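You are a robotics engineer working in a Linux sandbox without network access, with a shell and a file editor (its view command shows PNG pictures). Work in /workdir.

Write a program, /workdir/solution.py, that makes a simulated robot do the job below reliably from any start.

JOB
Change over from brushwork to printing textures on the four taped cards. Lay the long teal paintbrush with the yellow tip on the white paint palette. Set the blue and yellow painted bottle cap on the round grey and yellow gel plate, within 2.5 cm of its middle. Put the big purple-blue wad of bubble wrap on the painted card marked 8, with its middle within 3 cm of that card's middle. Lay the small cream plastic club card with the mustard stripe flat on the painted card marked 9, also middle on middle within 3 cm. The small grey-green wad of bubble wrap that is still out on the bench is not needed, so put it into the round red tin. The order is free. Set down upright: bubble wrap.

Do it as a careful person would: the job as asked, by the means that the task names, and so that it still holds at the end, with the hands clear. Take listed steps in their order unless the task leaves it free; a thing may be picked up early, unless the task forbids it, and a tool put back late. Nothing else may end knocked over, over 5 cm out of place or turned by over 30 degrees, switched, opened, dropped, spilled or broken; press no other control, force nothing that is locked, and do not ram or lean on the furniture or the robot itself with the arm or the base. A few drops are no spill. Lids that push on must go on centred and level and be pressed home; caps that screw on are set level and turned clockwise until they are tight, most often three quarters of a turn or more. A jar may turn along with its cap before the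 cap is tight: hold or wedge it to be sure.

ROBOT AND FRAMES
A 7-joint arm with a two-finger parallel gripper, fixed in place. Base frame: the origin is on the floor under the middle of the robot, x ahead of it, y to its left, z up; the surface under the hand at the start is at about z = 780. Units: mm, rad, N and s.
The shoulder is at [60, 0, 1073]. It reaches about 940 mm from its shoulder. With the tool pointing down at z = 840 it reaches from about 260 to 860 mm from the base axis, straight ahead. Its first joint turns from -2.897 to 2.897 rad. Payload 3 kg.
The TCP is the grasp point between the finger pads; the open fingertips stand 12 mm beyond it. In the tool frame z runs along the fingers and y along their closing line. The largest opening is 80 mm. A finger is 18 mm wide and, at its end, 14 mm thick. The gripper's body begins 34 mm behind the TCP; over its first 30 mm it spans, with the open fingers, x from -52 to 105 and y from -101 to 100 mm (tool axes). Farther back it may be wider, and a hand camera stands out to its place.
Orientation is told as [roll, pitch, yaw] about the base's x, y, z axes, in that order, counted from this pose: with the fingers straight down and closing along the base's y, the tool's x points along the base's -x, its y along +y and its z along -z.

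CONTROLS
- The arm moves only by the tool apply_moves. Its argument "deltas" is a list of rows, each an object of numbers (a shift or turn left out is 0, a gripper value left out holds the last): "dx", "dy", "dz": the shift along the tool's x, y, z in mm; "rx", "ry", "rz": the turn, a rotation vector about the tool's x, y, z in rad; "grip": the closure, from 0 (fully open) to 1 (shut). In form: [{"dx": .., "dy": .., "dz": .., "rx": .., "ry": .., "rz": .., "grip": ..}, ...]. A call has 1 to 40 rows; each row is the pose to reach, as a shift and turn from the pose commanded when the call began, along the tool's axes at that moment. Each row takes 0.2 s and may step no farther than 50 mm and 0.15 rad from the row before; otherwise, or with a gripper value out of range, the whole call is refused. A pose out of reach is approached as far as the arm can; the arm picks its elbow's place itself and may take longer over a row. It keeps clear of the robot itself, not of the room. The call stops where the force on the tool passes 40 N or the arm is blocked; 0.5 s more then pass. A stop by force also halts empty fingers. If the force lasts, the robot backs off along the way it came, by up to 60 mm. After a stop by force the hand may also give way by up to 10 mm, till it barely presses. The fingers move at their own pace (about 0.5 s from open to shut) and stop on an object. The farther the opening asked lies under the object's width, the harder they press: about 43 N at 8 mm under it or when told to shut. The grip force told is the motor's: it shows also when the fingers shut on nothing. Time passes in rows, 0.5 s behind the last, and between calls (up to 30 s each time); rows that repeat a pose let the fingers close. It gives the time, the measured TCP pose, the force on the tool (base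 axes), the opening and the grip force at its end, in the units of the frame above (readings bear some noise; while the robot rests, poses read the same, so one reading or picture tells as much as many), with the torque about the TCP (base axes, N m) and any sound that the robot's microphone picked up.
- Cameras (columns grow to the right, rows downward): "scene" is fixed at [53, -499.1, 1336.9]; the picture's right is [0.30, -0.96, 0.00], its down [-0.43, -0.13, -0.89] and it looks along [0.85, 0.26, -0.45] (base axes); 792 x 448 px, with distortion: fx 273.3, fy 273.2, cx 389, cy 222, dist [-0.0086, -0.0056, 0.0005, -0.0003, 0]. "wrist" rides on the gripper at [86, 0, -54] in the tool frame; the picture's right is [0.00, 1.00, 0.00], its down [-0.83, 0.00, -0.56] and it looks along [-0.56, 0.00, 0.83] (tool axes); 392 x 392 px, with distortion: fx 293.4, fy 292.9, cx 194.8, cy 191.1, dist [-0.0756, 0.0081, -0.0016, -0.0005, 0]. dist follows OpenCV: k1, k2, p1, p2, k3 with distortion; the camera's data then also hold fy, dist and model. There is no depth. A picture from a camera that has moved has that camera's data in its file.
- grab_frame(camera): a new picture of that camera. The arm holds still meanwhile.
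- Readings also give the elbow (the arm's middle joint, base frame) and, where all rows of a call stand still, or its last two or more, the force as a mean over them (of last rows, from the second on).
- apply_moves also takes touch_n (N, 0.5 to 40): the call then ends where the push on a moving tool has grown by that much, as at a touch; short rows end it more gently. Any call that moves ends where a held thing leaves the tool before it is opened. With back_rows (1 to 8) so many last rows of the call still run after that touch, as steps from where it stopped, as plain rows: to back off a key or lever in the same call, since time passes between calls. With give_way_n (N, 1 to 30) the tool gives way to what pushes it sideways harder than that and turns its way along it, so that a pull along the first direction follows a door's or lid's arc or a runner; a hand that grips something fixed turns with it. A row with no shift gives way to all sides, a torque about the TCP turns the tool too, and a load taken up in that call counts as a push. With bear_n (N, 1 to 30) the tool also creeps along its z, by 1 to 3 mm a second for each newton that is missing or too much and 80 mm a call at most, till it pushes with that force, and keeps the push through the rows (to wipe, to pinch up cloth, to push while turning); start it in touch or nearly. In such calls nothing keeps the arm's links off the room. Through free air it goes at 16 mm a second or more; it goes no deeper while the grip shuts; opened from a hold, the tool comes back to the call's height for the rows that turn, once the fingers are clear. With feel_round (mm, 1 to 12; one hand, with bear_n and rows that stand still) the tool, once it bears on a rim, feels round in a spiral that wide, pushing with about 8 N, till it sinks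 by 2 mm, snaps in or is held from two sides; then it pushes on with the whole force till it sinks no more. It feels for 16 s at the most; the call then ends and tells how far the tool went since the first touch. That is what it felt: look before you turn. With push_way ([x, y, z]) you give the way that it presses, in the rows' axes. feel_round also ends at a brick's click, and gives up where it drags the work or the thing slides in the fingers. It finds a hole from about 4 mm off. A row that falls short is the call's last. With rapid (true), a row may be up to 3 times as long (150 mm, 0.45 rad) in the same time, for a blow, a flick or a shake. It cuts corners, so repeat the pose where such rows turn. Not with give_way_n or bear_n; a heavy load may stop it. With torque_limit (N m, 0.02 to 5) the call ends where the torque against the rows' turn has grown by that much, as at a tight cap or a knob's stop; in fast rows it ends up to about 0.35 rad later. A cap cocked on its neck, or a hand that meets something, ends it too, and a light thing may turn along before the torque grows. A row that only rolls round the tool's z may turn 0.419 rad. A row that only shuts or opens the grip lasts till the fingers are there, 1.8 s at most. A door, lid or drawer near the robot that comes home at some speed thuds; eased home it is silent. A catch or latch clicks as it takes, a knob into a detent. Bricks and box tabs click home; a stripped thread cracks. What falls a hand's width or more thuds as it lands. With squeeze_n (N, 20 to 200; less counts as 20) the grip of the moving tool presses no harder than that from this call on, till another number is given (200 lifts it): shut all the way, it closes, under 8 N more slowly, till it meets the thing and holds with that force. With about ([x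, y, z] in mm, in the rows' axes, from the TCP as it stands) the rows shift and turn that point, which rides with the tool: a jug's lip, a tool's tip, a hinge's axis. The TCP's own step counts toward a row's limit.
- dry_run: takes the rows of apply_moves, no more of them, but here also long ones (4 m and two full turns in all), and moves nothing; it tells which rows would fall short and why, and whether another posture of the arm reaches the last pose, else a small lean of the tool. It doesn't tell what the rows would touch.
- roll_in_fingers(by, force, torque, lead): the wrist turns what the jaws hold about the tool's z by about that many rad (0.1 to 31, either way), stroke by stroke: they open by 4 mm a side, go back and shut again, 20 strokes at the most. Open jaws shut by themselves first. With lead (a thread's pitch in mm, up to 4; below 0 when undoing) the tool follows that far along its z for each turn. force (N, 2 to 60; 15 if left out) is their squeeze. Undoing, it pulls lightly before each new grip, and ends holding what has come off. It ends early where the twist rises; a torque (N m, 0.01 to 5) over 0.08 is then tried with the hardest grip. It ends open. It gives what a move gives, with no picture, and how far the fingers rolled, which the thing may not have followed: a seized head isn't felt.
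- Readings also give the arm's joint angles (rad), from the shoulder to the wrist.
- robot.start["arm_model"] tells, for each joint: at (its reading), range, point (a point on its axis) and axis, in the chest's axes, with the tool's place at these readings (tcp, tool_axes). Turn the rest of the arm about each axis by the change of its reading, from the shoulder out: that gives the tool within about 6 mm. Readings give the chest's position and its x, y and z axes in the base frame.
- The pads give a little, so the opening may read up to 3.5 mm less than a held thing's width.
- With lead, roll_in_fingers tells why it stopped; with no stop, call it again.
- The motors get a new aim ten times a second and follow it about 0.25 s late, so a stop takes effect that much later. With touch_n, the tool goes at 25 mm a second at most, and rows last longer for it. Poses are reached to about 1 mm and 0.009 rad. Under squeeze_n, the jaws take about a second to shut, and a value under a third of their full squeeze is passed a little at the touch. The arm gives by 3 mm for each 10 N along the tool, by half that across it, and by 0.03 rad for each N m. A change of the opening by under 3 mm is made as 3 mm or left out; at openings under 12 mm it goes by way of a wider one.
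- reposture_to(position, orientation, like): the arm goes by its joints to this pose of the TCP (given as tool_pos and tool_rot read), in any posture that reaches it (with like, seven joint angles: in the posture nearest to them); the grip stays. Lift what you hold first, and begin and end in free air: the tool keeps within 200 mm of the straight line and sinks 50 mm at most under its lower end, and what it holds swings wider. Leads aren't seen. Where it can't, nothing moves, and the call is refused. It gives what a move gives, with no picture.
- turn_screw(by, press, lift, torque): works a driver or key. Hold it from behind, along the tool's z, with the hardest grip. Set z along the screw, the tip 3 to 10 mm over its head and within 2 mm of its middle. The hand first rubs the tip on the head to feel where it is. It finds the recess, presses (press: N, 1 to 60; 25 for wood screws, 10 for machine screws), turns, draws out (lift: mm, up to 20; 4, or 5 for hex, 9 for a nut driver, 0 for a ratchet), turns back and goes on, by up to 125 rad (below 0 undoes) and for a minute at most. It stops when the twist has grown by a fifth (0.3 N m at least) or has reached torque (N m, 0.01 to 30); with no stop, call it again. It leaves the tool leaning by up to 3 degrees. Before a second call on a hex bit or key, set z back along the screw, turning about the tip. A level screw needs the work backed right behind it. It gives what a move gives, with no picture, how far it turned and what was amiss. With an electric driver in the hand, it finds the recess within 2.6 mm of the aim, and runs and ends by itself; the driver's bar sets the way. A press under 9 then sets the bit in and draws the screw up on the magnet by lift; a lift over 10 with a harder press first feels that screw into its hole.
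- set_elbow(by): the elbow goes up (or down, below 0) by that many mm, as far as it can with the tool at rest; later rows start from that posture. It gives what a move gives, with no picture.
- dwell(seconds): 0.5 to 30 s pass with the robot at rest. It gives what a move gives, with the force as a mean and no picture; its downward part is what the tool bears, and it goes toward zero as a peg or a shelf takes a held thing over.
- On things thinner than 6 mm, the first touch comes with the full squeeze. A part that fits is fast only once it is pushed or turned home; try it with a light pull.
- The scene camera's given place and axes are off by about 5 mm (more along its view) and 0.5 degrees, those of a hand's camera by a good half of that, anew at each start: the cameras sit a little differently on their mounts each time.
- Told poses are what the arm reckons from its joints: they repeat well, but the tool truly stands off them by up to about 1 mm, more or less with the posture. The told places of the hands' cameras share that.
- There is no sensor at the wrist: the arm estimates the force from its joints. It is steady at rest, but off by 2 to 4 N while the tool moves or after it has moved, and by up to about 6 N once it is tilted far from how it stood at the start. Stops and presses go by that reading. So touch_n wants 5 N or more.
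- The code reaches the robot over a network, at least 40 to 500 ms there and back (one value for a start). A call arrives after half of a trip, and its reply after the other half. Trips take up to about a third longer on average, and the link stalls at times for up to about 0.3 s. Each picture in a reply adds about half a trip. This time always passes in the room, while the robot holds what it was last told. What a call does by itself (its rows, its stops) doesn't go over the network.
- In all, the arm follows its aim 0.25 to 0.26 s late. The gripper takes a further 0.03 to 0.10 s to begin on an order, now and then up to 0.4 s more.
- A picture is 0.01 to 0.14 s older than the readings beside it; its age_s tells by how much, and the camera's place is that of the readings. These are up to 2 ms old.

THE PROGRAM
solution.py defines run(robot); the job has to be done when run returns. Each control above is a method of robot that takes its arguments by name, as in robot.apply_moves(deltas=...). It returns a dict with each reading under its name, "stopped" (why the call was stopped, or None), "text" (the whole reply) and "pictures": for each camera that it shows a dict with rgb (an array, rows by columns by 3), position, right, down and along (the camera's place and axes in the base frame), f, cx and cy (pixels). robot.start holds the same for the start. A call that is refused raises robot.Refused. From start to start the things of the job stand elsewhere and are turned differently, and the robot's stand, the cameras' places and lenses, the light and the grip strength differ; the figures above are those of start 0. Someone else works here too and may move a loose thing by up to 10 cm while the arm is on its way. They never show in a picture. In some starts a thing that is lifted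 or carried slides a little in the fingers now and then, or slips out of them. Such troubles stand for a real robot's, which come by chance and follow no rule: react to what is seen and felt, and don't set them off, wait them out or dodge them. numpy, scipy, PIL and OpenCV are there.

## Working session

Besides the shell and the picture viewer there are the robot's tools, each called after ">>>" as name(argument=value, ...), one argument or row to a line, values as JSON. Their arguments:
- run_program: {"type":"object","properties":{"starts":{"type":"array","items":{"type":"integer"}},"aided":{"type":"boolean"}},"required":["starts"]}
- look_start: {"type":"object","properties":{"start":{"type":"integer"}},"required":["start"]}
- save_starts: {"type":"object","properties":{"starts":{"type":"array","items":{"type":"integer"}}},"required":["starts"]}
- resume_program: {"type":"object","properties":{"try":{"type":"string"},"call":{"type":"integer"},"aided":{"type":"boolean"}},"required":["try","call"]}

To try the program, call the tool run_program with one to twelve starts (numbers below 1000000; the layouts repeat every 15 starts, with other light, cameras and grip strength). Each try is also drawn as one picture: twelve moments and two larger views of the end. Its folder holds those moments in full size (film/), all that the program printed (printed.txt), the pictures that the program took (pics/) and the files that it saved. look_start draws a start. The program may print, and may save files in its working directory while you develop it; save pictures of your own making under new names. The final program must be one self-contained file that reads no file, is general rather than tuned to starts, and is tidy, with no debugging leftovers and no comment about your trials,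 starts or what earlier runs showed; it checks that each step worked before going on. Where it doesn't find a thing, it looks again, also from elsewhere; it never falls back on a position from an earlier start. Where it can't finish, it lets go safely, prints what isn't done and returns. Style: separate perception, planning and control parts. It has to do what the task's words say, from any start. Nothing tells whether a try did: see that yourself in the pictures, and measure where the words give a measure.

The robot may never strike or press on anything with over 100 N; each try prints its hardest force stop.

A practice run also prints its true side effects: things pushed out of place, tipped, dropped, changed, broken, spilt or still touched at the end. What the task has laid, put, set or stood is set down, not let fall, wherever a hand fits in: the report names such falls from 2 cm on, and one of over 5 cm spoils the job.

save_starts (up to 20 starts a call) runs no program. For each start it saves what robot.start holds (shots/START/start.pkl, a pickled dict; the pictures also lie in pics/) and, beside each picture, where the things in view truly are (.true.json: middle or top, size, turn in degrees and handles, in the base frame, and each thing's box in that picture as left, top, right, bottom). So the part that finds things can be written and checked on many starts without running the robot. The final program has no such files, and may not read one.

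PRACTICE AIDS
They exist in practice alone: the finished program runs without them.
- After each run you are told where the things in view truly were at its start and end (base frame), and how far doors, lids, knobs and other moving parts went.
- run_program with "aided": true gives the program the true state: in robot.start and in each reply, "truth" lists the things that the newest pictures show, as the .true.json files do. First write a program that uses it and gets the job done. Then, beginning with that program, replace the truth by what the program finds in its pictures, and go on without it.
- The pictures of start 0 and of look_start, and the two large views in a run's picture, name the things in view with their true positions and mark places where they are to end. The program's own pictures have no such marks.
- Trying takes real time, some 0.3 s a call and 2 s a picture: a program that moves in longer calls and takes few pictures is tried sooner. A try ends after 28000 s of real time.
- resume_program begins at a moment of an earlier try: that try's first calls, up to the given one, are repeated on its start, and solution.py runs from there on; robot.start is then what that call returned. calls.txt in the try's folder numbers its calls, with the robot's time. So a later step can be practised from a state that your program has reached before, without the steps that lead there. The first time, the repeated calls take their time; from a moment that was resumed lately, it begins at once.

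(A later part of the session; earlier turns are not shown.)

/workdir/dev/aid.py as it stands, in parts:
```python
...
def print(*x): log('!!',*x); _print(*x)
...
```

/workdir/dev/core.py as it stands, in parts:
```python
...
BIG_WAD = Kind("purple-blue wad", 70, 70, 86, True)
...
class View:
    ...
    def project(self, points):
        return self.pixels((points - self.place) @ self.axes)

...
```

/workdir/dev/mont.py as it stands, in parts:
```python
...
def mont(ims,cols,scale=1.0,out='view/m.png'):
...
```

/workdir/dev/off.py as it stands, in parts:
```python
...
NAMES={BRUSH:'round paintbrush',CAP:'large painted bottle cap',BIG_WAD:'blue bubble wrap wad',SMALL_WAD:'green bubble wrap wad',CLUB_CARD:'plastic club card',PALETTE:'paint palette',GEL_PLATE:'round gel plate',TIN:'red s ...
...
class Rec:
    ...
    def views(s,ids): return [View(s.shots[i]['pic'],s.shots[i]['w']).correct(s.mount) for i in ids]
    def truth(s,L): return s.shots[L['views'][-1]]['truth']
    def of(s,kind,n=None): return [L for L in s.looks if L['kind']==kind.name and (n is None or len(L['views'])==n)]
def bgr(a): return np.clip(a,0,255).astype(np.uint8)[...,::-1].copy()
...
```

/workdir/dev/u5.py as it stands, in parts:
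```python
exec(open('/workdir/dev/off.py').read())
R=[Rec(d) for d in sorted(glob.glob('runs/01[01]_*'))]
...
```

```bash
cd /workdir; grep -n -A45 "== bottle cap" runs/014_start27/log.txt | cut -c1-200 | head -90
```

```text
117:== bottle cap cpu 32
118-  find gel plate 5 (array([824., 265., 782.]), np.float64(-90.0)) 
119-  find bottle cap 5 (array([327., 222., 780.]), np.float64(148.0)) 
120-  options 235 253
121-  plan [327. 222. 795.] [0. 8. 0.] safety 1.00 cost 0.04
122-  plan [824. 265. 802.] [  0.   8. 130.] safety 0.85 cost 0.04
123-245 apply [326.6, 221.8, 880.3] [-0.    0.14 -0.  ] F [-0.7, -1.4, 3.0] w 45.0 0.0   
124-  find bottle cap 1 (array([327., 222., 780.]), np.float64(148.0)) 
125-247 apply [327.7, 222.1, 802.6] [ 0.    0.14 -0.  ] F [0.1, -2.2, 1.4] w 45.0 0.1 {'touch_n': 8.0}  
126-248 apply [327.1, 221.6, 793.4] [ 0.    0.14 -0.  ] F [-2.0, -2.3, 2.6] w 45.0 0.3 {'touch_n': 6.0} stopped in row 11: the force on the tool passed its limit at 
127-249 apply [327.1, 221.6, 793.4] [0.   0.14 0.  ] F [-1.3, -1.9, 1.1] w 45.0 0.0   
128-!! bottle cap: the arm was stopped: stopped in row 11: the force on the tool passed its limit at 40 N (the readings are from after the stop); the commanded pose is now the measured one
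129:== bottle cap cpu 40
130-  find gel plate 5 (array([824., 265., 782.]), np.float64(-90.0)) 
131-  find bottle cap 5 (array([327., 222., 780.]), np.float64(148.0)) 
132-  options 235 282
133-  plan [327. 222. 795.] [ 0.  8. 60.] safety 1.00 cost 0.04
134-  plan [824. 265. 802.] [  0.   8. 140.] safety 0.91 cost 0.04
135-273 apply [326.8, 222.4, 880.0] [0.   0.14 1.05] F [0.8, -1.3, 2.5] w 45.0 0.0   
136-  find bottle cap 1 (array([327., 222., 780.]), np.float64(148.0)) 
137-275 apply [327.6, 221.7, 803.7] [0.   0.14 1.05] F [-1.5, -0.9, 2.3] w 45.0 0.1 {'touch_n': 8.0}  
138-276 apply [327.3, 222.5, 793.7] [0.   0.14 1.05] F [0.4, -1.9, 1.9] w 45.0 0.1 {'touch_n': 6.0} stopped in row 11: the force on the tool passed its limit at 
139-277 apply [327.4, 222.5, 793.4] [0.   0.14 1.05] F [0.1, -2.6, 1.9] w 45.0 0.1   
140-!! bottle cap: the arm was stopped: stopped in row 11: the force on the tool passed its limit at 40 N (the readings are from after the stop); the commanded pose is now the measured one
141:== bottle cap cpu 48
142-  find gel plate 5 (array([824., 265., 782.]), np.float64(-90.0)) 
143-  find bottle cap 5 (array([327., 222., 780.]), np.float64(148.0)) 
144-  options 235 276
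145-  plan [327. 222. 795.] [0. 8. 0.] safety 1.00 cost 0.04
146-  plan [824. 265. 802.] [  0.   8. 130.] safety 0.85 cost 0.04
147-301 apply [326.3, 221.9, 879.3] [-0.    0.15  0.  ] F [0.4, -0.5, -0.2] w 45.0 0.1   
148-  find bottle cap 1 (array([327., 222., 780.]), np.float64(148.0)) 
149-303 apply [327.3, 222.0, 803.0] [-0.    0.14  0.  ] F [-1.0, -2.2, 0.1] w 45.0 0.1 {'touch_n': 8.0}  
150-304 apply [327.2, 221.9, 793.5] [0.01 0.14 0.  ] F [-0.5, 0.3, 1.9] w 45.0 0.0 {'touch_n': 6.0} stopped in row 11: the force on the tool changed by as much  
151-305 apply [327.1, 222.1, 795.0] [0.01 0.14 0.  ] F [0.1, -1.0, 0.9] w 45.0 0.1   
152-306 apply [327.0, 222.1, 795.0] [0.01 0.14 0.  ] F [0.0, -1.0, 0.9] w 29.8 24.6 {'squeeze_n': 25}  
153-      * large[327.0, 222.0, 845.0] y148.0 t0 was [327.0, 222.0, 785.0]
154-307 apply [326.4, 221.6, 855.0] [0.01 0.14 0.  ] F [0.0, -3.7, -0.7] w 29.8 25.3   
155-      * large[326.0, 222.0, 1021.0] y148.0 t0 was [327.0, 222.0, 845.0]
156-      * large[824.0, 265.0, 940.0] y-82.0 t0 was [326.0, 222.0, 1021.0]
157-309 repos [823.4, 265.5, 950.0] [0.   0.14 2.27] F [-2.1, -1.4, 3.2] w 29.8 25.1   
158-      * large[825.0, 264.0, 878.0] y-82.0 t1 was [824.0, 265.0, 940.0]
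159-310 apply [824.5, 264.5, 888.6] [-0.    0.15  2.27] F [-1.4, 1.0, 0.1] w 29.8 25.1   
160-  find gel plate 1 (array([824., 265., 782.]), np.float64(-90.0)) 
161-      * large[824.0, 265.0, 799.0] y-82.0 t1 was [825.0, 264.0, 878.0]
162-312 apply [823.5, 265.5, 809.7] [-0.    0.14  2.27] F [0.0, -1.9, -0.1] w 29.8 24.8 {'touch_n': 8.0}  
163-      * large[824.0, 265.0, 791.0] y-82.0 t1 was [824.0, 265.0, 799.0]
164-313 apply [823.3, 265.6, 801.5] [-0.    0.14  2.27] F [-1.7, -2.3, 2.6] w 29.8 24.9 {'touch_n': 6.0} stopped in row 10: the force on the tool changed by as much  
165-314 apply [823.5, 265.5, 802.9] [-0.    0.14  2.27] F [-2.0, -1.2, 1.7] w 29.8 25.5   
166-315 apply [823.7, 265.4, 801.6] [0.   0.14 2.27] F [-1.7, -2.0, 1.4] w 40.8 0.0   
167-316 apply [823.9, 265.2, 871.3] [0.   0.14 2.27] F [-1.3, -1.6, 0.9] w 40.8 0.0   
168-317 apply [823.9, 265.3, 871.5] [0.   0.14 2.27] F [-1.2, -1.6, 1.1] w 40.8 0.0   
169-318 apply [823.3, 266.1, 951.2] [0.   0.14 2.27] F [-1.5, -2.2, 0.1] w 40.8 0.0   
170-  find bottle cap 5 (array([824., 265., 787.]), np.float64(-82.0)) 
171-== club card cpu 55
172-  find card marked 9 5 (array([728., -62., 782.]), np.float64(-90.0)) 
173-  find club card 5 (array([380., 137., 796.]), np.float64(-90.0)) 
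174-  find club card 1 (array([380., 137., 796.]), np.float64(-90.0)) 
175-  options 2 37
176-  plan [380. 179. 803.] [ 28.   0. 180.] safety 1.00 cost 0.00
177-  plan [728. -81. 845.] [40.  0.  0.] safety 1.00 cost 0.00
178-355 apply [379.0, 178.9, 887.3] [0.49 0.   3.14] F [1.1, -1.6, 1.3] w 22.5 0.0   
179-  find club card 1 (array([380., 137., 796.]), np.float64(-90.0)) 
180-357 apply [379.6, 179.4, 811.1] [ 0.49  0.   -3.14] F [-1.2, -2.4, 2.3] w 22.5 0.0 {'touch_n': 7}  
181-358 apply [380.3, 180.0, 802.8] [0.49 0.   3.14] F [-2.8, -0.5, 3.8] w 22.5 0.0 {'touch_n': 5} stopped in row 9: the force on the tool changed by as much a 
182-359 apply [379.9, 170.5, 803.0] [0.49 0.   3.14] F [-1.4, -1.2, -1.8] w 22.5 0.1   
183-      * plastic[381.0, 134.0, 797.0] y-90.0 t5 was [380.0, 137.0, 797.0]
184-360 apply [380.6, 170.7, 805.7] [ 0.5  -0.01 -3.14] F [-3.4, -0.5, 6.6] w 16.0 18.3 {'squeeze_n': 20}  
185-      * plastic[379.0, 110.0, 822.0] y-90.0 t62 was [381.0, 134.0, 797.0]
186-361 apply [379.3, 130.6, 861.0] [0.48 0.   3.14] F [-2.6, -0.9, -0.3] w 0.2 31.8   
```

```bash
cd /workdir; ls runs/014_start27 | head -20; cat runs/014_start27/printed.txt; grep -c . runs/014_start27/calls.txt; grep -h "passed its limit" runs/*/log.txt | cut -c1-160; for s in 24 25 29; do echo "#### $s"; awk '/== purple-blue/{p=1} /== bottle cap/{p=0} p' runs/014_start$s/log.txt | grep -v "find\|options" | cut -c1-170 | head -48; done
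```

```text
calls.txt
film
film.png
log.txt
pics
printed.txt
rec.pkl
solution.py
purple-blue wad: the purple-blue wad has been moved
bottle cap: the arm was stopped: stopped in row 11: the force on the tool passed its limit at 40 N (the readings are from after the stop); the commanded pose is now the measured one
bottle cap: the arm was stopped: stopped in row 11: the force on the tool passed its limit at 40 N (the readings are from after the stop); the commanded pose is now the measured one
388
 [832.2, 262.5, 841.9] [-0.064, 0.478, 2.902] F [1.1, 1.4, 0.5] w 29.1 24.6 q [0.36, 0.97, -0.033, 1.311, -0.408, 0.456, -2.239] stopped in row 10: the force on
248 apply [327.1, 221.6, 793.4] [ 0.    0.14 -0.  ] F [-2.0, -2.3, 2.6] w 45.0 0.3 {'touch_n': 6.0} stopped in row 11: the force on the tool passed its limit at
!! bottle cap: the arm was stopped: stopped in row 11: the force on the tool passed its limit at 40 N (the readings are from after the stop); the commanded pose
276 apply [327.3, 222.5, 793.7] [0.   0.14 1.05] F [0.4, -1.9, 1.9] w 45.0 0.1 {'touch_n': 6.0} stopped in row 11: the force on the tool passed its limit at 
!! bottle cap: the arm was stopped: stopped in row 11: the force on the tool passed its limit at 40 N (the readings are from after the stop); the commanded pose
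#### 24
== purple-blue wad cpu 16
  plan [577. 127. 839.] [ 0. -8.  0.] safety 1.00 cost 0.07
  plan [875.  43. 841.] [ 0. -8.  0.] safety 1.00 cost 0.07
152 apply [576.3, 127.2, 923.9] [-0.   -0.14 -0.  ] F [-1.0, 0.0, -0.6] w 80.0 0.1   
154 apply [578.1, 127.2, 838.8] [ 0.   -0.14  0.  ] F [-0.1, 0.0, 0.0] w 80.0 0.0 {'touch_n': 6}  
      * blue[576.0, 122.0, 823.0] y-168.0 t0 was [577.0, 127.0, 823.0]
155 apply [577.9, 127.2, 838.8] [ 0.   -0.14  0.  ] F [-0.1, 0.0, -0.1] w 62.6 0.0   
156 apply [578.0, 127.3, 840.0] [-0.   -0.14  0.  ] F [-0.5, 0.8, 1.1] w 50.2 7.9  stopped in row 2: the held thing left the tool; the commande 
157 apply [578.0, 126.9, 900.2] [ 0.   -0.14  0.  ] F [-0.4, 0.7, -0.7] w 57.6 0.0   
160 apply [874.6, 43.2, 927.2] [ 0.   -0.14  0.  ] F [-0.3, -0.5, -0.6] w 57.6 0.2   
162 apply [874.4, 43.2, 848.0] [ 0.   -0.14 -0.01] F [-0.9, 0.1, -0.1] w 57.6 0.0 {'touch_n': 7}  
163 apply [875.7, 42.9, 838.6] [ 0.   -0.14  0.  ] F [-0.7, -0.2, -1.6] w 57.6 0.0 {'touch_n': 5}  
164 apply [875.9, 43.0, 839.0] [ 0.   -0.14  0.  ] F [-0.6, -0.5, -1.6] w 79.5 0.1   
165 apply [875.4, 43.0, 910.2] [ 0.   -0.14  0.  ] F [-0.6, 0.3, 0.0] w 79.5 0.1   
166 apply [875.5, 43.1, 909.5] [ 0.   -0.14  0.  ] F [-0.2, 0.4, 0.1] w 79.5 0.2   
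calibrate [-1.9807e+00  9.0940e-01 -5.9790e-01  3.1000e-03 -1.1000e-03  3.6000e-03] 780.3909485891586
!! purple-blue wad: it does not lie as it should
== purple-blue wad cpu 26
  plan [576. 123. 839.] [ 0. -8.  0.] safety 1.00 cost 0.07
  plan [875.  43. 841.] [ 0. -8.  0.] safety 1.00 cost 0.07
240 apply [575.8, 122.7, 924.8] [-0.   -0.14  0.  ] F [0.2, 2.0, -0.4] w 79.5 0.1   
242 apply [576.1, 122.9, 838.2] [ 0.   -0.14 -0.  ] F [0.3, 1.1, 0.2] w 79.5 0.1 {'touch_n': 6}  
      * blue[576.0, 119.0, 823.0] y-175.0 t0 was [576.0, 123.0, 823.0]
243 apply [576.0, 122.8, 838.3] [ 0.   -0.14 -0.  ] F [0.3, 1.1, 0.4] w 61.8 0.1   
244 apply [576.0, 122.9, 838.3] [ 0.   -0.14 -0.  ] F [0.2, 1.1, 0.6] w 57.9 0.2  stopped in row 2: the held thing left the tool; the commande 
245 apply [576.0, 122.9, 838.4] [ 0.   -0.14 -0.  ] F [0.3, 0.8, 0.8] w 53.4 2.1  stopped in row 2: the held thing left the tool; the commande 
246 apply [575.9, 123.2, 838.7] [ 0.   -0.14 -0.  ] F [0.6, 1.2, 1.8] w 49.0 3.8  stopped in row 2: the held thing left the tool; the commande 
247 apply [575.8, 123.1, 838.7] [ 0.   -0.14 -0.  ] F [0.4, 0.9, 0.3] w 45.6 7.0  stopped in row 2: the held thing left the tool; the commande 
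      * blue[569.0, 120.0, 823.0] y166.0 t1 was [574.0, 119.0, 823.0]
248 apply [576.5, 122.5, 840.9] [ 0.   -0.14 -0.  ] F [0.5, 0.4, 0.3] w 43.4 5.1  stopped in row 2: the held thing left the tool; the commande 
249 apply [576.5, 122.6, 840.9] [ 0.   -0.14  0.  ] F [0.9, 0.5, 1.5] w 39.0 12.2   
      * blue[569.0, 120.0, 879.0] y165.0 t7 was [569.0, 119.0, 823.0]
250 apply [576.4, 122.7, 900.5] [ 0.   -0.14 -0.  ] F [-0.3, -0.6, -0.3] w 39.7 9.3  stopped in row 6: the held thing left the tool; the commande 
      * blue[614.0, 176.0, 805.0] y55.0 t111 was [569.0, 120.0, 879.0]
      * black[604.0, 254.0, 788.0] y-142.0 t0 was [603.0, 252.0, 788.0]
251 apply [576.4, 122.8, 900.5] [ 0.   -0.14 -0.  ] F [-0.1, -0.6, -0.1] w 80.0 0.1   
!! purple-blue wad: it slipped out of the fingers
== purple-blue wad cpu 34
  plan [614. 176. 809.] [  0.  -8. 150.] safety 0.65 cost 0.07
  plan [875.  43. 841.] [ 0. -8.  0.] safety 1.00 cost 0.07
285 apply [613.8, 175.4, 894.0] [-0.   -0.14  2.62] F [0.0, 2.0, -0.4] w 80.0 0.1   
      * round[723.0, 195.0, 816.0] y171.0 t15 was [725.0, 194.0, 798.0]
287 apply [614.6, 176.3, 810.3] [-0.   -0.14  2.62] F [1.1, 0.2, 2.6] w 80.0 0.0 {'touch_n': 6}  
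      * round[722.0, 219.0, 809.0] y-167.0 t11 was [723.0, 195.0, 816.0]
      * paint[729.0, 199.0, 788.0] y-87.0 t0 was [726.0, 197.0, 788.0]
      * blue[615.0, 178.0, 806.0] y56.0 t110 was [614.0, 176.0, 805.0]
288 apply [614.2, 176.6, 810.3] [ 0.   -0.14  2.62] F [-0.4, 0.4, -0.1] w 61.8 2.0  stopped in row 2: the held thing left the tool; the commande 
      * round[722.0, 225.0, 805.0] y-161.0 t7 was [722.0, 219.0, 809.0]
#### 25
== purple-blue wad cpu 24
  plan [ 530. -121.  839.] [ 0. -8. 70.] safety 1.00 cost 0.07
  plan [875.  43. 841.] [ 0. -8.  0.] safety 1.00 cost 0.07
186 apply [530.2, -121.5, 923.1] [ 0.   -0.14  1.22] F [0.6, -2.0, 0.8] w 79.9 0.1   
188 apply [529.2, -121.6, 839.4] [-0.   -0.14  1.22] F [0.8, -0.4, -0.8] w 79.9 0.0 {'touch_n': 6}  
189 apply [529.4, -121.2, 839.8] [-0.   -0.14  1.22] F [0.9, -0.4, -0.6] w 62.0 0.0   
190 apply [529.4, -121.2, 839.8] [-0.   -0.14  1.22] F [0.9, -0.4, -0.5] w 58.1 0.0   
191 apply [529.5, -121.2, 839.8] [-0.   -0.14  1.22] F [0.9, -0.4, -0.4] w 54.1 0.0   
192 apply [529.4, -121.2, 839.7] [-0.   -0.14  1.22] F [0.9, -0.5, -0.5] w 60.1 0.1  stopped in row 2: the held thing left the tool; the commande 
193 apply [529.4, -121.2, 839.7] [-0.   -0.14  1.22] F [0.8, -0.4, -0.5] w 46.5 3.9   
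194 apply [529.6, -121.1, 840.2] [-0.   -0.14  1.22] F [1.3, -0.1, 0.4] w 43.2 5.1   
195 apply [529.5, -121.3, 840.6] [-0.   -0.14  1.22] F [0.7, -0.3, 1.0] w 40.3 8.2   
      * blue[530.0, -122.0, 883.0] y168.0 t3 was [531.0, -122.0, 824.0]
196 apply [529.1, -121.5, 899.5] [-0.   -0.14  1.22] F [1.1, -1.8, -1.1] w 40.3 8.2   
      * blue[530.0, -123.0, 1014.0] y168.0 t3 was [530.0, -122.0, 883.0]
      * blue[483.0, -77.0, 827.0] y179.0 t83 was [530.0, -123.0, 1014.0]
198 repos [592.8, -115.1, 1044.8] [ 0.02 -0.12  1.07] F [2.2, 1.6, -4.6] w 37.3 0.1  the held thing left the tool; the commanded pose is now the  ['heard: thud']
      * blue[470.0, -19.0, 811.0] y-94.0 t85 was [483.0, -77.0, 827.0]
!! purple-blue wad: it slipped out of the fingers
== purple-blue wad cpu 30
  plan [470. -19. 831.] [ 0. -8.  0.] safety 1.00 cost 0.07
  plan [875.  43. 841.] [ 0. -8.  0.] safety 1.00 cost 0.07
232 apply [469.1, -19.3, 916.2] [-0.   -0.14  0.  ] F [1.1, -1.8, 1.3] w 79.5 0.2   
234 apply [470.4, -18.9, 830.7] [-0.   -0.14  0.  ] F [0.4, -0.3, -0.1] w 79.5 0.0 {'touch_n': 6}  
      * blue[470.0, -15.0, 812.0] y-92.0 t87 was [470.0, -19.0, 811.0]
235 apply [470.2, -18.9, 830.7] [-0.   -0.14  0.  ] F [0.4, -0.3, -0.1] w 61.7 0.1   
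236 apply [470.3, -18.9, 830.7] [-0.   -0.14  0.  ] F [0.3, -0.3, 0.0] w 58.1 2.1   
237 apply [470.2, -18.9, 830.6] [-0.   -0.14  0.  ] F [0.3, -0.3, 0.0] w 54.5 3.4   
238 apply [470.2, -18.9, 830.6] [-0.   -0.14  0.  ] F [0.4, -0.3, 0.0] w 51.2 5.2   
239 apply [470.2, -18.9, 830.5] [-0.   -0.14  0.  ] F [0.3, -0.3, 0.0] w 48.2 7.6   
      * blue[469.0, -15.0, 873.0] y-94.0 t87 was [469.0, -15.0, 812.0]
240 apply [470.1, -19.5, 890.7] [-0.   -0.14  0.  ] F [1.8, -1.8, -1.6] w 48.2 8.8   
      * blue[470.0, -15.0, 1012.0] y-94.0 t87 was [469.0, -15.0, 873.0]
      * blue[873.0, 48.0, 992.0] y-94.0 t87 was [470.0, -15.0, 1012.0]
      * blue[874.0, 48.0, 909.0] y-95.0 t86 was [873.0, 48.0, 992.0]
243 apply [875.6, 43.3, 926.8] [ 0.   -0.14 -0.01] F [1.2, -1.1, 0.6] w 47.9 8.1   
      * blue[874.0, 47.0, 830.0] y-94.0 t87 was [874.0, 48.0, 908.0]
245 apply [874.7, 42.6, 848.2] [-0.   -0.14  0.  ] F [0.0, -1.3, -0.3] w 47.9 8.4 {'touch_n': 7}  
      * blue[874.0, 48.0, 821.0] y-94.0 t86 was [874.0, 47.0, 830.0]
246 apply [875.3, 43.1, 838.8] [ 0.   -0.14  0.  ] F [0.6, -0.7, -0.2] w 47.9 8.3 {'touch_n': 5}  
      * blue[879.0, 43.0, 813.0] y-88.0 t85 was [874.0, 48.0, 821.0]
247 apply [875.3, 43.0, 838.9] [ 0.   -0.14  0.  ] F [0.6, -0.7, -0.1] w 79.9 0.0   
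248 apply [875.0, 43.0, 909.3] [ 0.   -0.14  0.  ] F [0.6, -0.9, -1.6] w 79.9 0.0   
249 apply [874.9, 42.9, 908.8] [ 0.   -0.14  0.  ] F [0.6, -0.9, -1.6] w 79.9 0.0   
#### 29
== purple-blue wad cpu 18
  plan [412. 366. 839.] [0. 0. 0.] safety 1.00 cost 0.00
  plan [825. 193. 841.] [0. 0. 0.] safety 1.00 cost 0.00
152 apply [411.5, 365.9, 923.8] [-0.  0.  0.] F [0.0, 0.9, 1.9] w 79.4 0.1   
154 apply [412.2, 366.2, 839.3] [0. 0. 0.] F [0.6, 0.3, 2.2] w 79.4 0.0 {'touch_n': 6}  
155 apply [412.2, 366.2, 839.4] [0. 0. 0.] F [0.6, 0.3, 2.7] w 61.8 0.5   
156 apply [412.2, 366.2, 839.4] [0. 0. 0.] F [0.7, 0.2, 2.3] w 58.2 1.4   
157 apply [412.2, 366.2, 839.4] [0. 0. 0.] F [0.7, 0.3, 2.3] w 54.4 2.8   
158 apply [412.2, 366.2, 839.3] [0. 0. 0.] F [0.3, 0.5, 1.8] w 51.2 5.0   
159 apply [412.2, 366.1, 839.3] [0. 0. 0.] F [0.4, 0.4, 1.9] w 47.7 7.2   
      * blue[410.0, 366.0, 883.0] y-108.0 t1 was [410.0, 366.0, 823.0]
160 apply [411.6, 366.3, 898.4] [0. 0. 0.] F [0.8, 0.9, -0.1] w 47.7 6.5   
      * blue[409.0, 366.0, 830.0] y-108.0 t0 was [410.0, 366.0, 883.0]
161 apply [411.0, 366.0, 1031.1] [0. 0. 0.] F [-0.7, -0.1, 0.4] w 45.1 0.2  stopped in row 6: the held thing left the tool; the commande ['heard: thud']
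      * blue[409.0, 366.0, 823.0] y-108.0 t0 was [409.0, 366.0, 830.0]
!! purple-blue wad: it slipped out of the fingers
== purple-blue wad cpu 25
  plan [409. 366. 839.] [0. 0. 0.] safety 1.00 cost 0.00
  plan [825. 193. 841.] [0. 0. 0.] safety 1.00 cost 0.00
185 apply [409.3, 366.6, 924.1] [ 0. -0.  0.] F [-0.7, 0.9, 0.7] w 80.0 0.1   
187 apply [409.3, 366.0, 838.9] [ 0. -0.  0.] F [0.2, 1.1, 0.3] w 80.0 0.0 {'touch_n': 6}  
188 apply [409.2, 365.9, 838.9] [ 0. -0.  0.] F [0.2, 1.2, 0.4] w 62.1 0.0   
189 apply [409.2, 365.9, 838.9] [ 0. -0.  0.] F [0.0, 1.3, 0.4] w 58.6 1.7   
190 apply [409.2, 365.9, 838.9] [ 0. -0.  0.] F [0.1, 1.2, 0.4] w 54.7 2.3   
191 apply [409.2, 365.9, 838.8] [ 0. -0.  0.] F [0.1, 1.2, 0.4] w 51.2 4.5   
192 apply [409.2, 365.9, 838.8] [ 0. -0.  0.] F [-0.1, 0.9, 0.3] w 48.0 7.6   
      * blue[409.0, 366.0, 884.0] y-106.0 t0 was [409.0, 366.0, 824.0]
193 apply [408.7, 365.8, 899.2] [ 0. -0.  0.] F [0.9, 1.3, -0.2] w 47.7 7.0   
      * blue[408.0, 367.0, 1015.0] y-106.0 t0 was [409.0, 366.0, 884.0]
      * blue[824.0, 194.0, 975.0] y-104.0 t1 was [408.0, 367.0, 1015.0]
195 repos [825.2, 192.8, 990.4] [ 0.  0. -0.] F [0.3, 1.5, -0.2] w 47.4 5.6   
      * blue[824.0, 194.0, 910.0] y-104.0 t1 was [824.0, 194.0, 975.0]
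196 apply [824.9, 192.8, 926.1] [-0.  0. -0.] F [0.5, -0.9, 1.1] w 47.4 6.3   
      * blue[825.0, 194.0, 834.0] y-104.0 t1 was [824.0, 194.0, 910.0]
198 apply [826.0, 193.3, 849.7] [ 0. -0.  0.] F [-0.7, 1.0, 0.7] w 47.4 6.1 {'touch_n': 7}  
      * blue[824.0, 194.0, 825.0] y-104.0 t1 was [825.0, 194.0, 834.0]
199 apply [825.3, 193.1, 840.6] [-0.  0. -0.] F [-1.0, 0.9, 3.8] w 47.4 5.9 {'touch_n': 5}  
200 apply [824.6, 193.0, 838.5] [ 0.  0. -0.] F [0.1, 0.5, 0.7] w 80.0 0.0   
201 apply [824.3, 193.2, 908.7] [ 0.  0. -0.] F [-0.6, 1.1, 0.9] w 80.0 0.0   
202 apply [824.3, 193.2, 908.6] [ 0.  0. -0.] F [-0.6, 1.0, 1.1] w 80.0 0.1   
203 apply [823.6, 193.3, 990.2] [ 0.  0. -0.] F [0.0, 0.8, 0.2] w 80.0 0.0   
```

```bash
cd /workdir; cat > dev/v1.py <<'E'
exec(open('/workdir/dev/off.py').read())
ims=[]
for d in ['014_start26','014_start27','014_start28','014_start25']:
    R=Rec('runs/'+d)
    for L in R.of(BIG_WAD,1):
        v=R.views(L['views'])[0]; t=R.truth(L)[NAMES[BIG_WAD]]
        c=v.project(np.array(t['centre'],float)); 
        s=int(293*70/np.linalg.norm(np.array(t['centre'])-v.place))
        im=cv2.getRectSubPix(v.rgb,(2*s,2*s),tuple(map(float,c)))
        im=bgr(cv2.resize(im,(260,260),interpolation=cv2.INTER_CUBIC))
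        cv2.putText(im,f"{R.start} y{t['yaw']} t{t['tilt']}",(3,14),0,0.5,(255,255,255),1); ims.append(im)
print(t)
mont(ims,5)
E
cat dev/mont.py; python3 dev/v1.py
```

```text
import sys, cv2, numpy as np, glob
def mont(ims,cols,scale=1.0,out='view/m.png'):
    ims=[cv2.resize(i,None,fx=scale,fy=scale,interpolation=cv2.INTER_CUBIC if scale>1 else cv2.INTER_AREA) if scale!=1 else i for i in ims]
    ims=[cv2.cvtColor(i,cv2.COLOR_GRAY2BGR) if i.ndim==2 else i for i in ims]
    h=max(i.shape[0] for i in ims); w=max(i.shape[1] for i in ims)
    rows=(len(ims)+cols-1)//cols
    M=np.zeros((rows*h,cols*w,3),np.uint8)
    for k,i in enumerate(ims):
        M[k//cols*h:k//cols*h+i.shape[0],k%cols*w:k%cols*w+i.shape[1]]=i
    cv2.imwrite(out,M)
if __name__=='__main__':
    ims=[]
    for f in sys.argv[3:]:
        i=cv2.imread(f); cv2.putText(i,f.split('/')[-1][:-4],(2,12),0,0.4,(255,255,255)); ims.append(i)
    mont(ims,int(sys.argv[1]),float(sys.argv[2]))
{'name': 'blue bubble wrap wad', 'centre': [879.0, 43.0, 813.0], 'size': [70.0, 66.0, 86.0], 'yaw': -88.0, 'tilt': 85, 'foot_top_z': [774.0, 852.0]}
```

View /workdir/view/m.png

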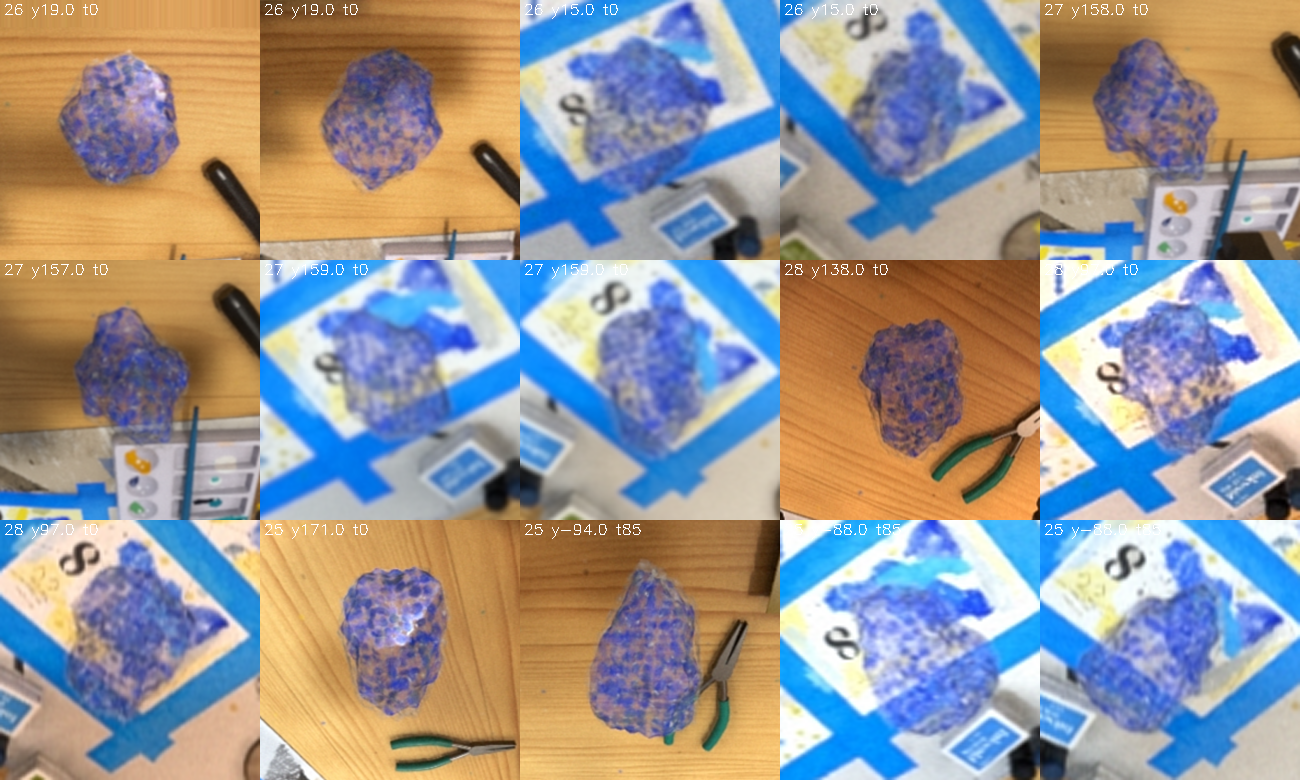

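```bash
cd /workdir; grep -H "!!" runs/01[014]*/log.txt | cut -c1-110; for f in $(grep -l "slipped" runs/01[01]*/log.txt runs/014_start2[678]/log.txt); do echo "### $f"; grep -B9 "!!.*slipped" $f | cut -c1-170; done
```

```text
runs/010_start15/log.txt:!! bottle cap: the fingers did not close on it
runs/010_start15/log.txt:!! bottle cap: a move was refused: it found no way there; nothing moved
runs/010_start19/log.txt:!! grey-green wad: there is no room for the hand
runs/010_start19/log.txt:!! grey-green wad: there is no room for the hand
runs/010_start19/log.txt:!! bottle cap: a move was refused: it found no way there; nothing moved
runs/010_start19/log.txt:!! club card: there is no room for the hand
runs/010_start19/log.txt:!! club card: there is no room for the hand
runs/011_start16/log.txt:!! club card: there is no room for the hand
runs/011_start16/log.txt:!! club card: there is no room for the hand
runs/011_start16/log.txt:!! club card: there is no room for the hand
runs/011_start17/log.txt:!! bottle cap: the fingers did not close on it
runs/011_start17/log.txt:!! club card: the card did not meet the bench
runs/011_start17/log.txt:!! club card: there is no room for the hand
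runs/011_start17/log.txt:!! club card: there is no room for the hand
runs/011_start18/log.txt:!! purple-blue wad: it slipped out of the fingers
runs/011_start21/log.txt:!! bottle cap: the fingers did not close on it
runs/014_start24/log.txt:!! purple-blue wad: it does not lie as it should
runs/014_start24/log.txt:!! purple-blue wad: it slipped out of the fingers
runs/014_start25/log.txt:!! paintbrush: it slipped out of the fingers
runs/014_start25/log.txt:!! purple-blue wad: it slipped out of the fingers
runs/014_start26/log.txt:!! purple-blue wad: the purple-blue wad has been moved
runs/014_start26/log.txt:!! bottle cap: it slipped out of the fingers
runs/014_start27/log.txt:!! purple-blue wad: the purple-blue wad has been moved
runs/014_start27/log.txt:!! bottle cap: the arm was stopped: stopped in row 11: the force on the tool passed i
runs/014_start27/log.txt:!! bottle cap: the arm was stopped: stopped in row 11: the force on the tool passed i
runs/014_start29/log.txt:!! purple-blue wad: it slipped out of the fingers
runs/014_start29/log.txt:!! bottle cap: the fingers did not come down beside it
runs/014_start29/log.txt:!! bottle cap: the fingers did not come down beside it
runs/014_start29/log.txt:!! bottle cap: the fingers did not come down beside it
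### runs/011_start18/log.txt
152 apply [328.9, 129.9, 838.5] [0.   0.28 0.35] F [0.9, 0.3, 1.3] w 62.1 0.0   
153 apply [328.9, 129.9, 838.5] [0.   0.28 0.35] F [0.9, 0.3, 1.4] w 58.2 0.0   
154 apply [328.9, 129.9, 838.5] [0.   0.28 0.35] F [0.9, 0.3, 1.2] w 54.2 0.0   
155 apply [328.9, 129.9, 838.5] [0.   0.28 0.35] F [0.9, 0.3, 1.2] w 48.7 3.2  stopped in row 2: the held thing left the tool; the commande 
156 apply [328.9, 129.9, 838.4] [0.   0.28 0.35] F [0.9, 0.4, 1.2] w 45.6 3.2  stopped in row 2: the held thing left the tool; the commande 
157 apply [328.9, 130.1, 838.3] [0.   0.28 0.35] F [-0.2, 0.4, 1.2] w 46.5 12.9  stopped in row 2: the held thing left the tool; the commande 
      * blue[325.0, 129.0, 823.0] y118.0 t0 was [330.0, 129.0, 823.0]
158 apply [328.5, 130.0, 861.2] [0.   0.28 0.35] F [1.1, 0.3, -1.2] w 41.6 0.0  stopped in row 3: the held thing left the tool; the commande 
159 apply [328.6, 130.0, 861.1] [0.   0.28 0.35] F [1.2, 0.3, -1.3] w 79.6 0.0   
!! purple-blue wad: it slipped out of the fingers
### runs/014_start26/log.txt
  plan [814. 369. 803.] [  0. -16.  70.] safety 0.64 cost 0.30
234 apply [378.3, 128.0, 880.9] [ 0.   -0.28  2.27] F [-0.7, -0.3, 0.0] w 44.8 0.1   
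  find bottle cap 1 (array([378., 128., 780.]), np.float64(141.0)) 
236 apply [378.0, 128.5, 804.8] [ 0.   -0.28  2.27] F [-0.1, -0.2, 1.3] w 44.8 0.1 {'touch_n': 8.0}  
237 apply [378.0, 128.0, 794.4] [ 0.   -0.28  2.27] F [-1.1, 0.6, 1.7] w 44.8 0.0 {'touch_n': 6.0} stopped in row 11: the force on the tool changed by as much  
238 apply [378.2, 128.2, 796.6] [ 0.   -0.28  2.27] F [-1.1, 0.5, 0.3] w 44.8 0.1   
239 apply [378.2, 128.2, 796.5] [ 0.   -0.28  2.27] F [-1.4, 0.2, 0.1] w 29.6 23.2 {'squeeze_n': 25}  
240 apply [377.9, 127.2, 842.9] [ 0.   -0.28  2.27] F [-0.8, 0.6, -1.6] w 0.0 16.0  stopped in row 5: the held thing left the tool; the commande 
241 apply [377.8, 127.0, 842.8] [ 0.   -0.28  2.27] F [-0.1, 0.5, -1.5] w 41.2 0.0   
!! bottle cap: it slipped out of the fingers
```

```bash
cd /workdir; grep -B12 -A3 "!!.*paintbrush: it slipped" runs/014_start25/log.txt | cut -c1-170; echo; for d in runs/01[014]*; do echo $d $(awk '/== purple-blue/{p=1} /== bottle cap/{p=0} p' $d/log.txt | grep -c "left the") $(awk '/== grey-green/{p=1} /== paintb/{p=0} p' $d/log.txt | grep -c "left the"); done; awk '/== grey-green/{p=1} /== paintb/{p=0} p' runs/014_start28/log.txt | cut -c1-170
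```

```text
  plan [725. 196. 810.] [  0. -16.   1.] safety 1.00 cost 0.08
104 apply [731.4, 42.5, 882.4] [ 0.   -0.28  1.3 ] F [0.5, -0.5, 0.4] w 32.3 0.1   
  find paintbrush 1 (array([732.,  42., 782.]), np.float64(75.0)) 
106 apply [732.2, 42.0, 805.8] [ 0.   -0.28  1.3 ] F [-0.5, -0.3, 0.7] w 32.3 0.0 {'touch_n': 8.0}  
107 apply [732.4, 41.8, 795.8] [ 0.   -0.28  1.32] F [-1.6, 0.1, 1.1] w 32.3 0.0 {'touch_n': 6.0} stopped in row 13: the force on the tool changed by as much  
108 apply [732.3, 41.7, 798.2] [ 0.   -0.28  1.32] F [-1.8, 0.4, 0.4] w 32.3 0.1   
109 apply [732.3, 41.6, 797.9] [ 0.   -0.28  1.32] F [-1.8, 0.4, 0.4] w 6.6 24.7 {'squeeze_n': 25}  
      * round[732.0, 42.0, 846.0] y75.0 t1 was [732.0, 41.0, 786.0]
110 apply [732.0, 41.7, 857.7] [ 0.   -0.28  1.32] F [0.1, -1.6, 1.1] w 6.6 24.7   
      * round[729.0, 41.0, 786.0] y76.0 t0 was [732.0, 42.0, 846.0]
111 apply [731.7, 41.7, 939.3] [-0.   -0.28  1.32] F [-0.1, -0.4, 0.1] w 0.0 0.5  stopped in row 4: the held thing left the tool; the commande ['heard: thud']
112 apply [731.8, 41.6, 939.8] [-0.   -0.28  1.32] F [-0.5, -0.6, 0.2] w 17.2 0.0   
!! paintbrush: it slipped out of the fingers
== paintbrush cpu 17
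  find palette 5 (array([725., 196., 782.]), np.float64(1.0)) 
  find paintbrush 5 (array([729.,  41., 784.]), np.float64(76.0)) 

runs/010_start15 4 2
runs/010_start19 3 0
runs/011_start16 2 1
runs/011_start17 2 2
runs/011_start18 6 3
runs/011_start20 1 0
runs/011_start21 4 3
runs/011_start22 3 1
runs/011_start23 4 2
runs/011_start34 1 0
runs/014_start24 11 3
runs/014_start25 2 0
runs/014_start26 0 0
runs/014_start27 4 2
runs/014_start28 2 3
runs/014_start29 1 0
== grey-green wad cpu 3
  find red tin 5 (array([ 380., -201.,  780.]), np.float64(-120.0)) 
  find grey-green wad 5 (array([217., 268., 780.]), np.float64(114.0)) 
  options 122 210
  plan [217. 268. 839.] [  0.   0. -80.] safety 0.51 cost 0.00
  plan [ 382. -187.  843.] [   0.    0. -140.] safety 0.30 cost 0.00
49 apply [217.3, 266.7, 924.3] [ 0.  -0.  -1.4] F [0.9, -0.5, -0.4] w 64.0 0.1   
  find grey-green wad 1 (array([217., 268., 780.]), np.float64(114.0)) 
51 apply [217.1, 269.1, 838.1] [ 0.   0.  -1.4] F [1.2, -1.5, -0.5] w 64.0 0.0 {'touch_n': 6}  
52 apply [217.1, 269.1, 838.1] [ 0.   0.  -1.4] F [1.2, -1.4, -0.5] w 32.8 3.3   
      * green[213.0, 273.0, 817.0] y164.0 t1 was [216.0, 268.0, 817.0]
53 apply [217.6, 269.3, 838.1] [ 0.   0.  -1.4] F [1.6, -1.7, 0.0] w 28.2 0.0  stopped in row 2: the held thing left the tool; the commande 
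      * green[215.0, 273.0, 817.0] y164.0 t1 was [213.0, 273.0, 817.0]
54 apply [217.4, 269.2, 839.0] [-0.   0.  -1.4] F [1.1, -1.8, -0.3] w 24.5 0.1  stopped in row 2: the held thing left the tool; the commande 
55 apply [217.4, 269.4, 839.1] [ 0.    0.   -1.39] F [1.1, -1.8, 1.2] w 19.5 8.4  stopped in row 2: the held thing left the tool; the commande 
      * green[214.0, 273.0, 877.0] y164.0 t1 was [214.0, 273.0, 817.0]
56 apply [217.3, 269.3, 899.1] [ 0.    0.   -1.39] F [0.2, -1.3, -0.5] w 19.5 8.1   
      * green[216.0, 273.0, 1008.0] y164.0 t2 was [214.0, 273.0, 877.0]
      * green[385.0, -183.0, 1009.0] y104.0 t2 was [216.0, 273.0, 1008.0]
      * green[384.0, -182.0, 906.0] y104.0 t2 was [385.0, -183.0, 1009.0]
59 apply [382.4, -186.6, 928.4] [ 0.   -0.   -2.44] F [-0.1, -1.3, 1.0] w 19.2 8.3   
  find red tin 1 (array([ 380., -201.,  780.]), np.float64(-120.0)) 
      * green[385.0, -182.0, 828.0] y104.0 t2 was [384.0, -182.0, 906.0]
61 apply [382.9, -186.9, 850.7] [-0.    0.   -2.44] F [-0.3, -1.8, 0.0] w 19.2 7.8 {'touch_n': 7}  
      * green[384.0, -182.0, 821.0] y104.0 t2 was [385.0, -182.0, 828.0]
62 apply [382.5, -186.9, 843.8] [ 0.   -0.   -2.44] F [0.5, -1.7, 0.7] w 19.2 8.0 {'touch_n': 5} stopped in row 8: the force on the tool changed by as much a 
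      * green[387.0, -185.0, 821.0] y105.0 t0 was [384.0, -182.0, 821.0]
      * red[382.0, -202.0, 819.0] y-120.0 t0 was [380.0, -201.0, 819.0]
      * grey[424.0, -222.0, 821.0] y-115.0 t2 was [419.0, -218.0, 821.0]
63 apply [381.9, -187.8, 844.0] [ 0.   -0.   -2.44] F [0.0, -1.5, 0.1] w 46.2 0.0   
64 apply [382.3, -187.2, 913.5] [ 0.   -0.   -2.44] F [-0.2, -1.2, -0.5] w 46.2 0.0   
65 apply [382.3, -187.2, 913.3] [ 0.   -0.   -2.44] F [-0.1, -1.2, -0.5] w 46.2 0.1   
  find grey-green wad 1 (array([ 387., -185.,  784.]), np.float64(105.0)) 
  find grey-green wad 1 (array([ 387., -185.,  784.]), np.float64(105.0)) 
  find grey-green wad 5 (array([ 387., -185.,  784.]), np.float64(105.0)) 
```

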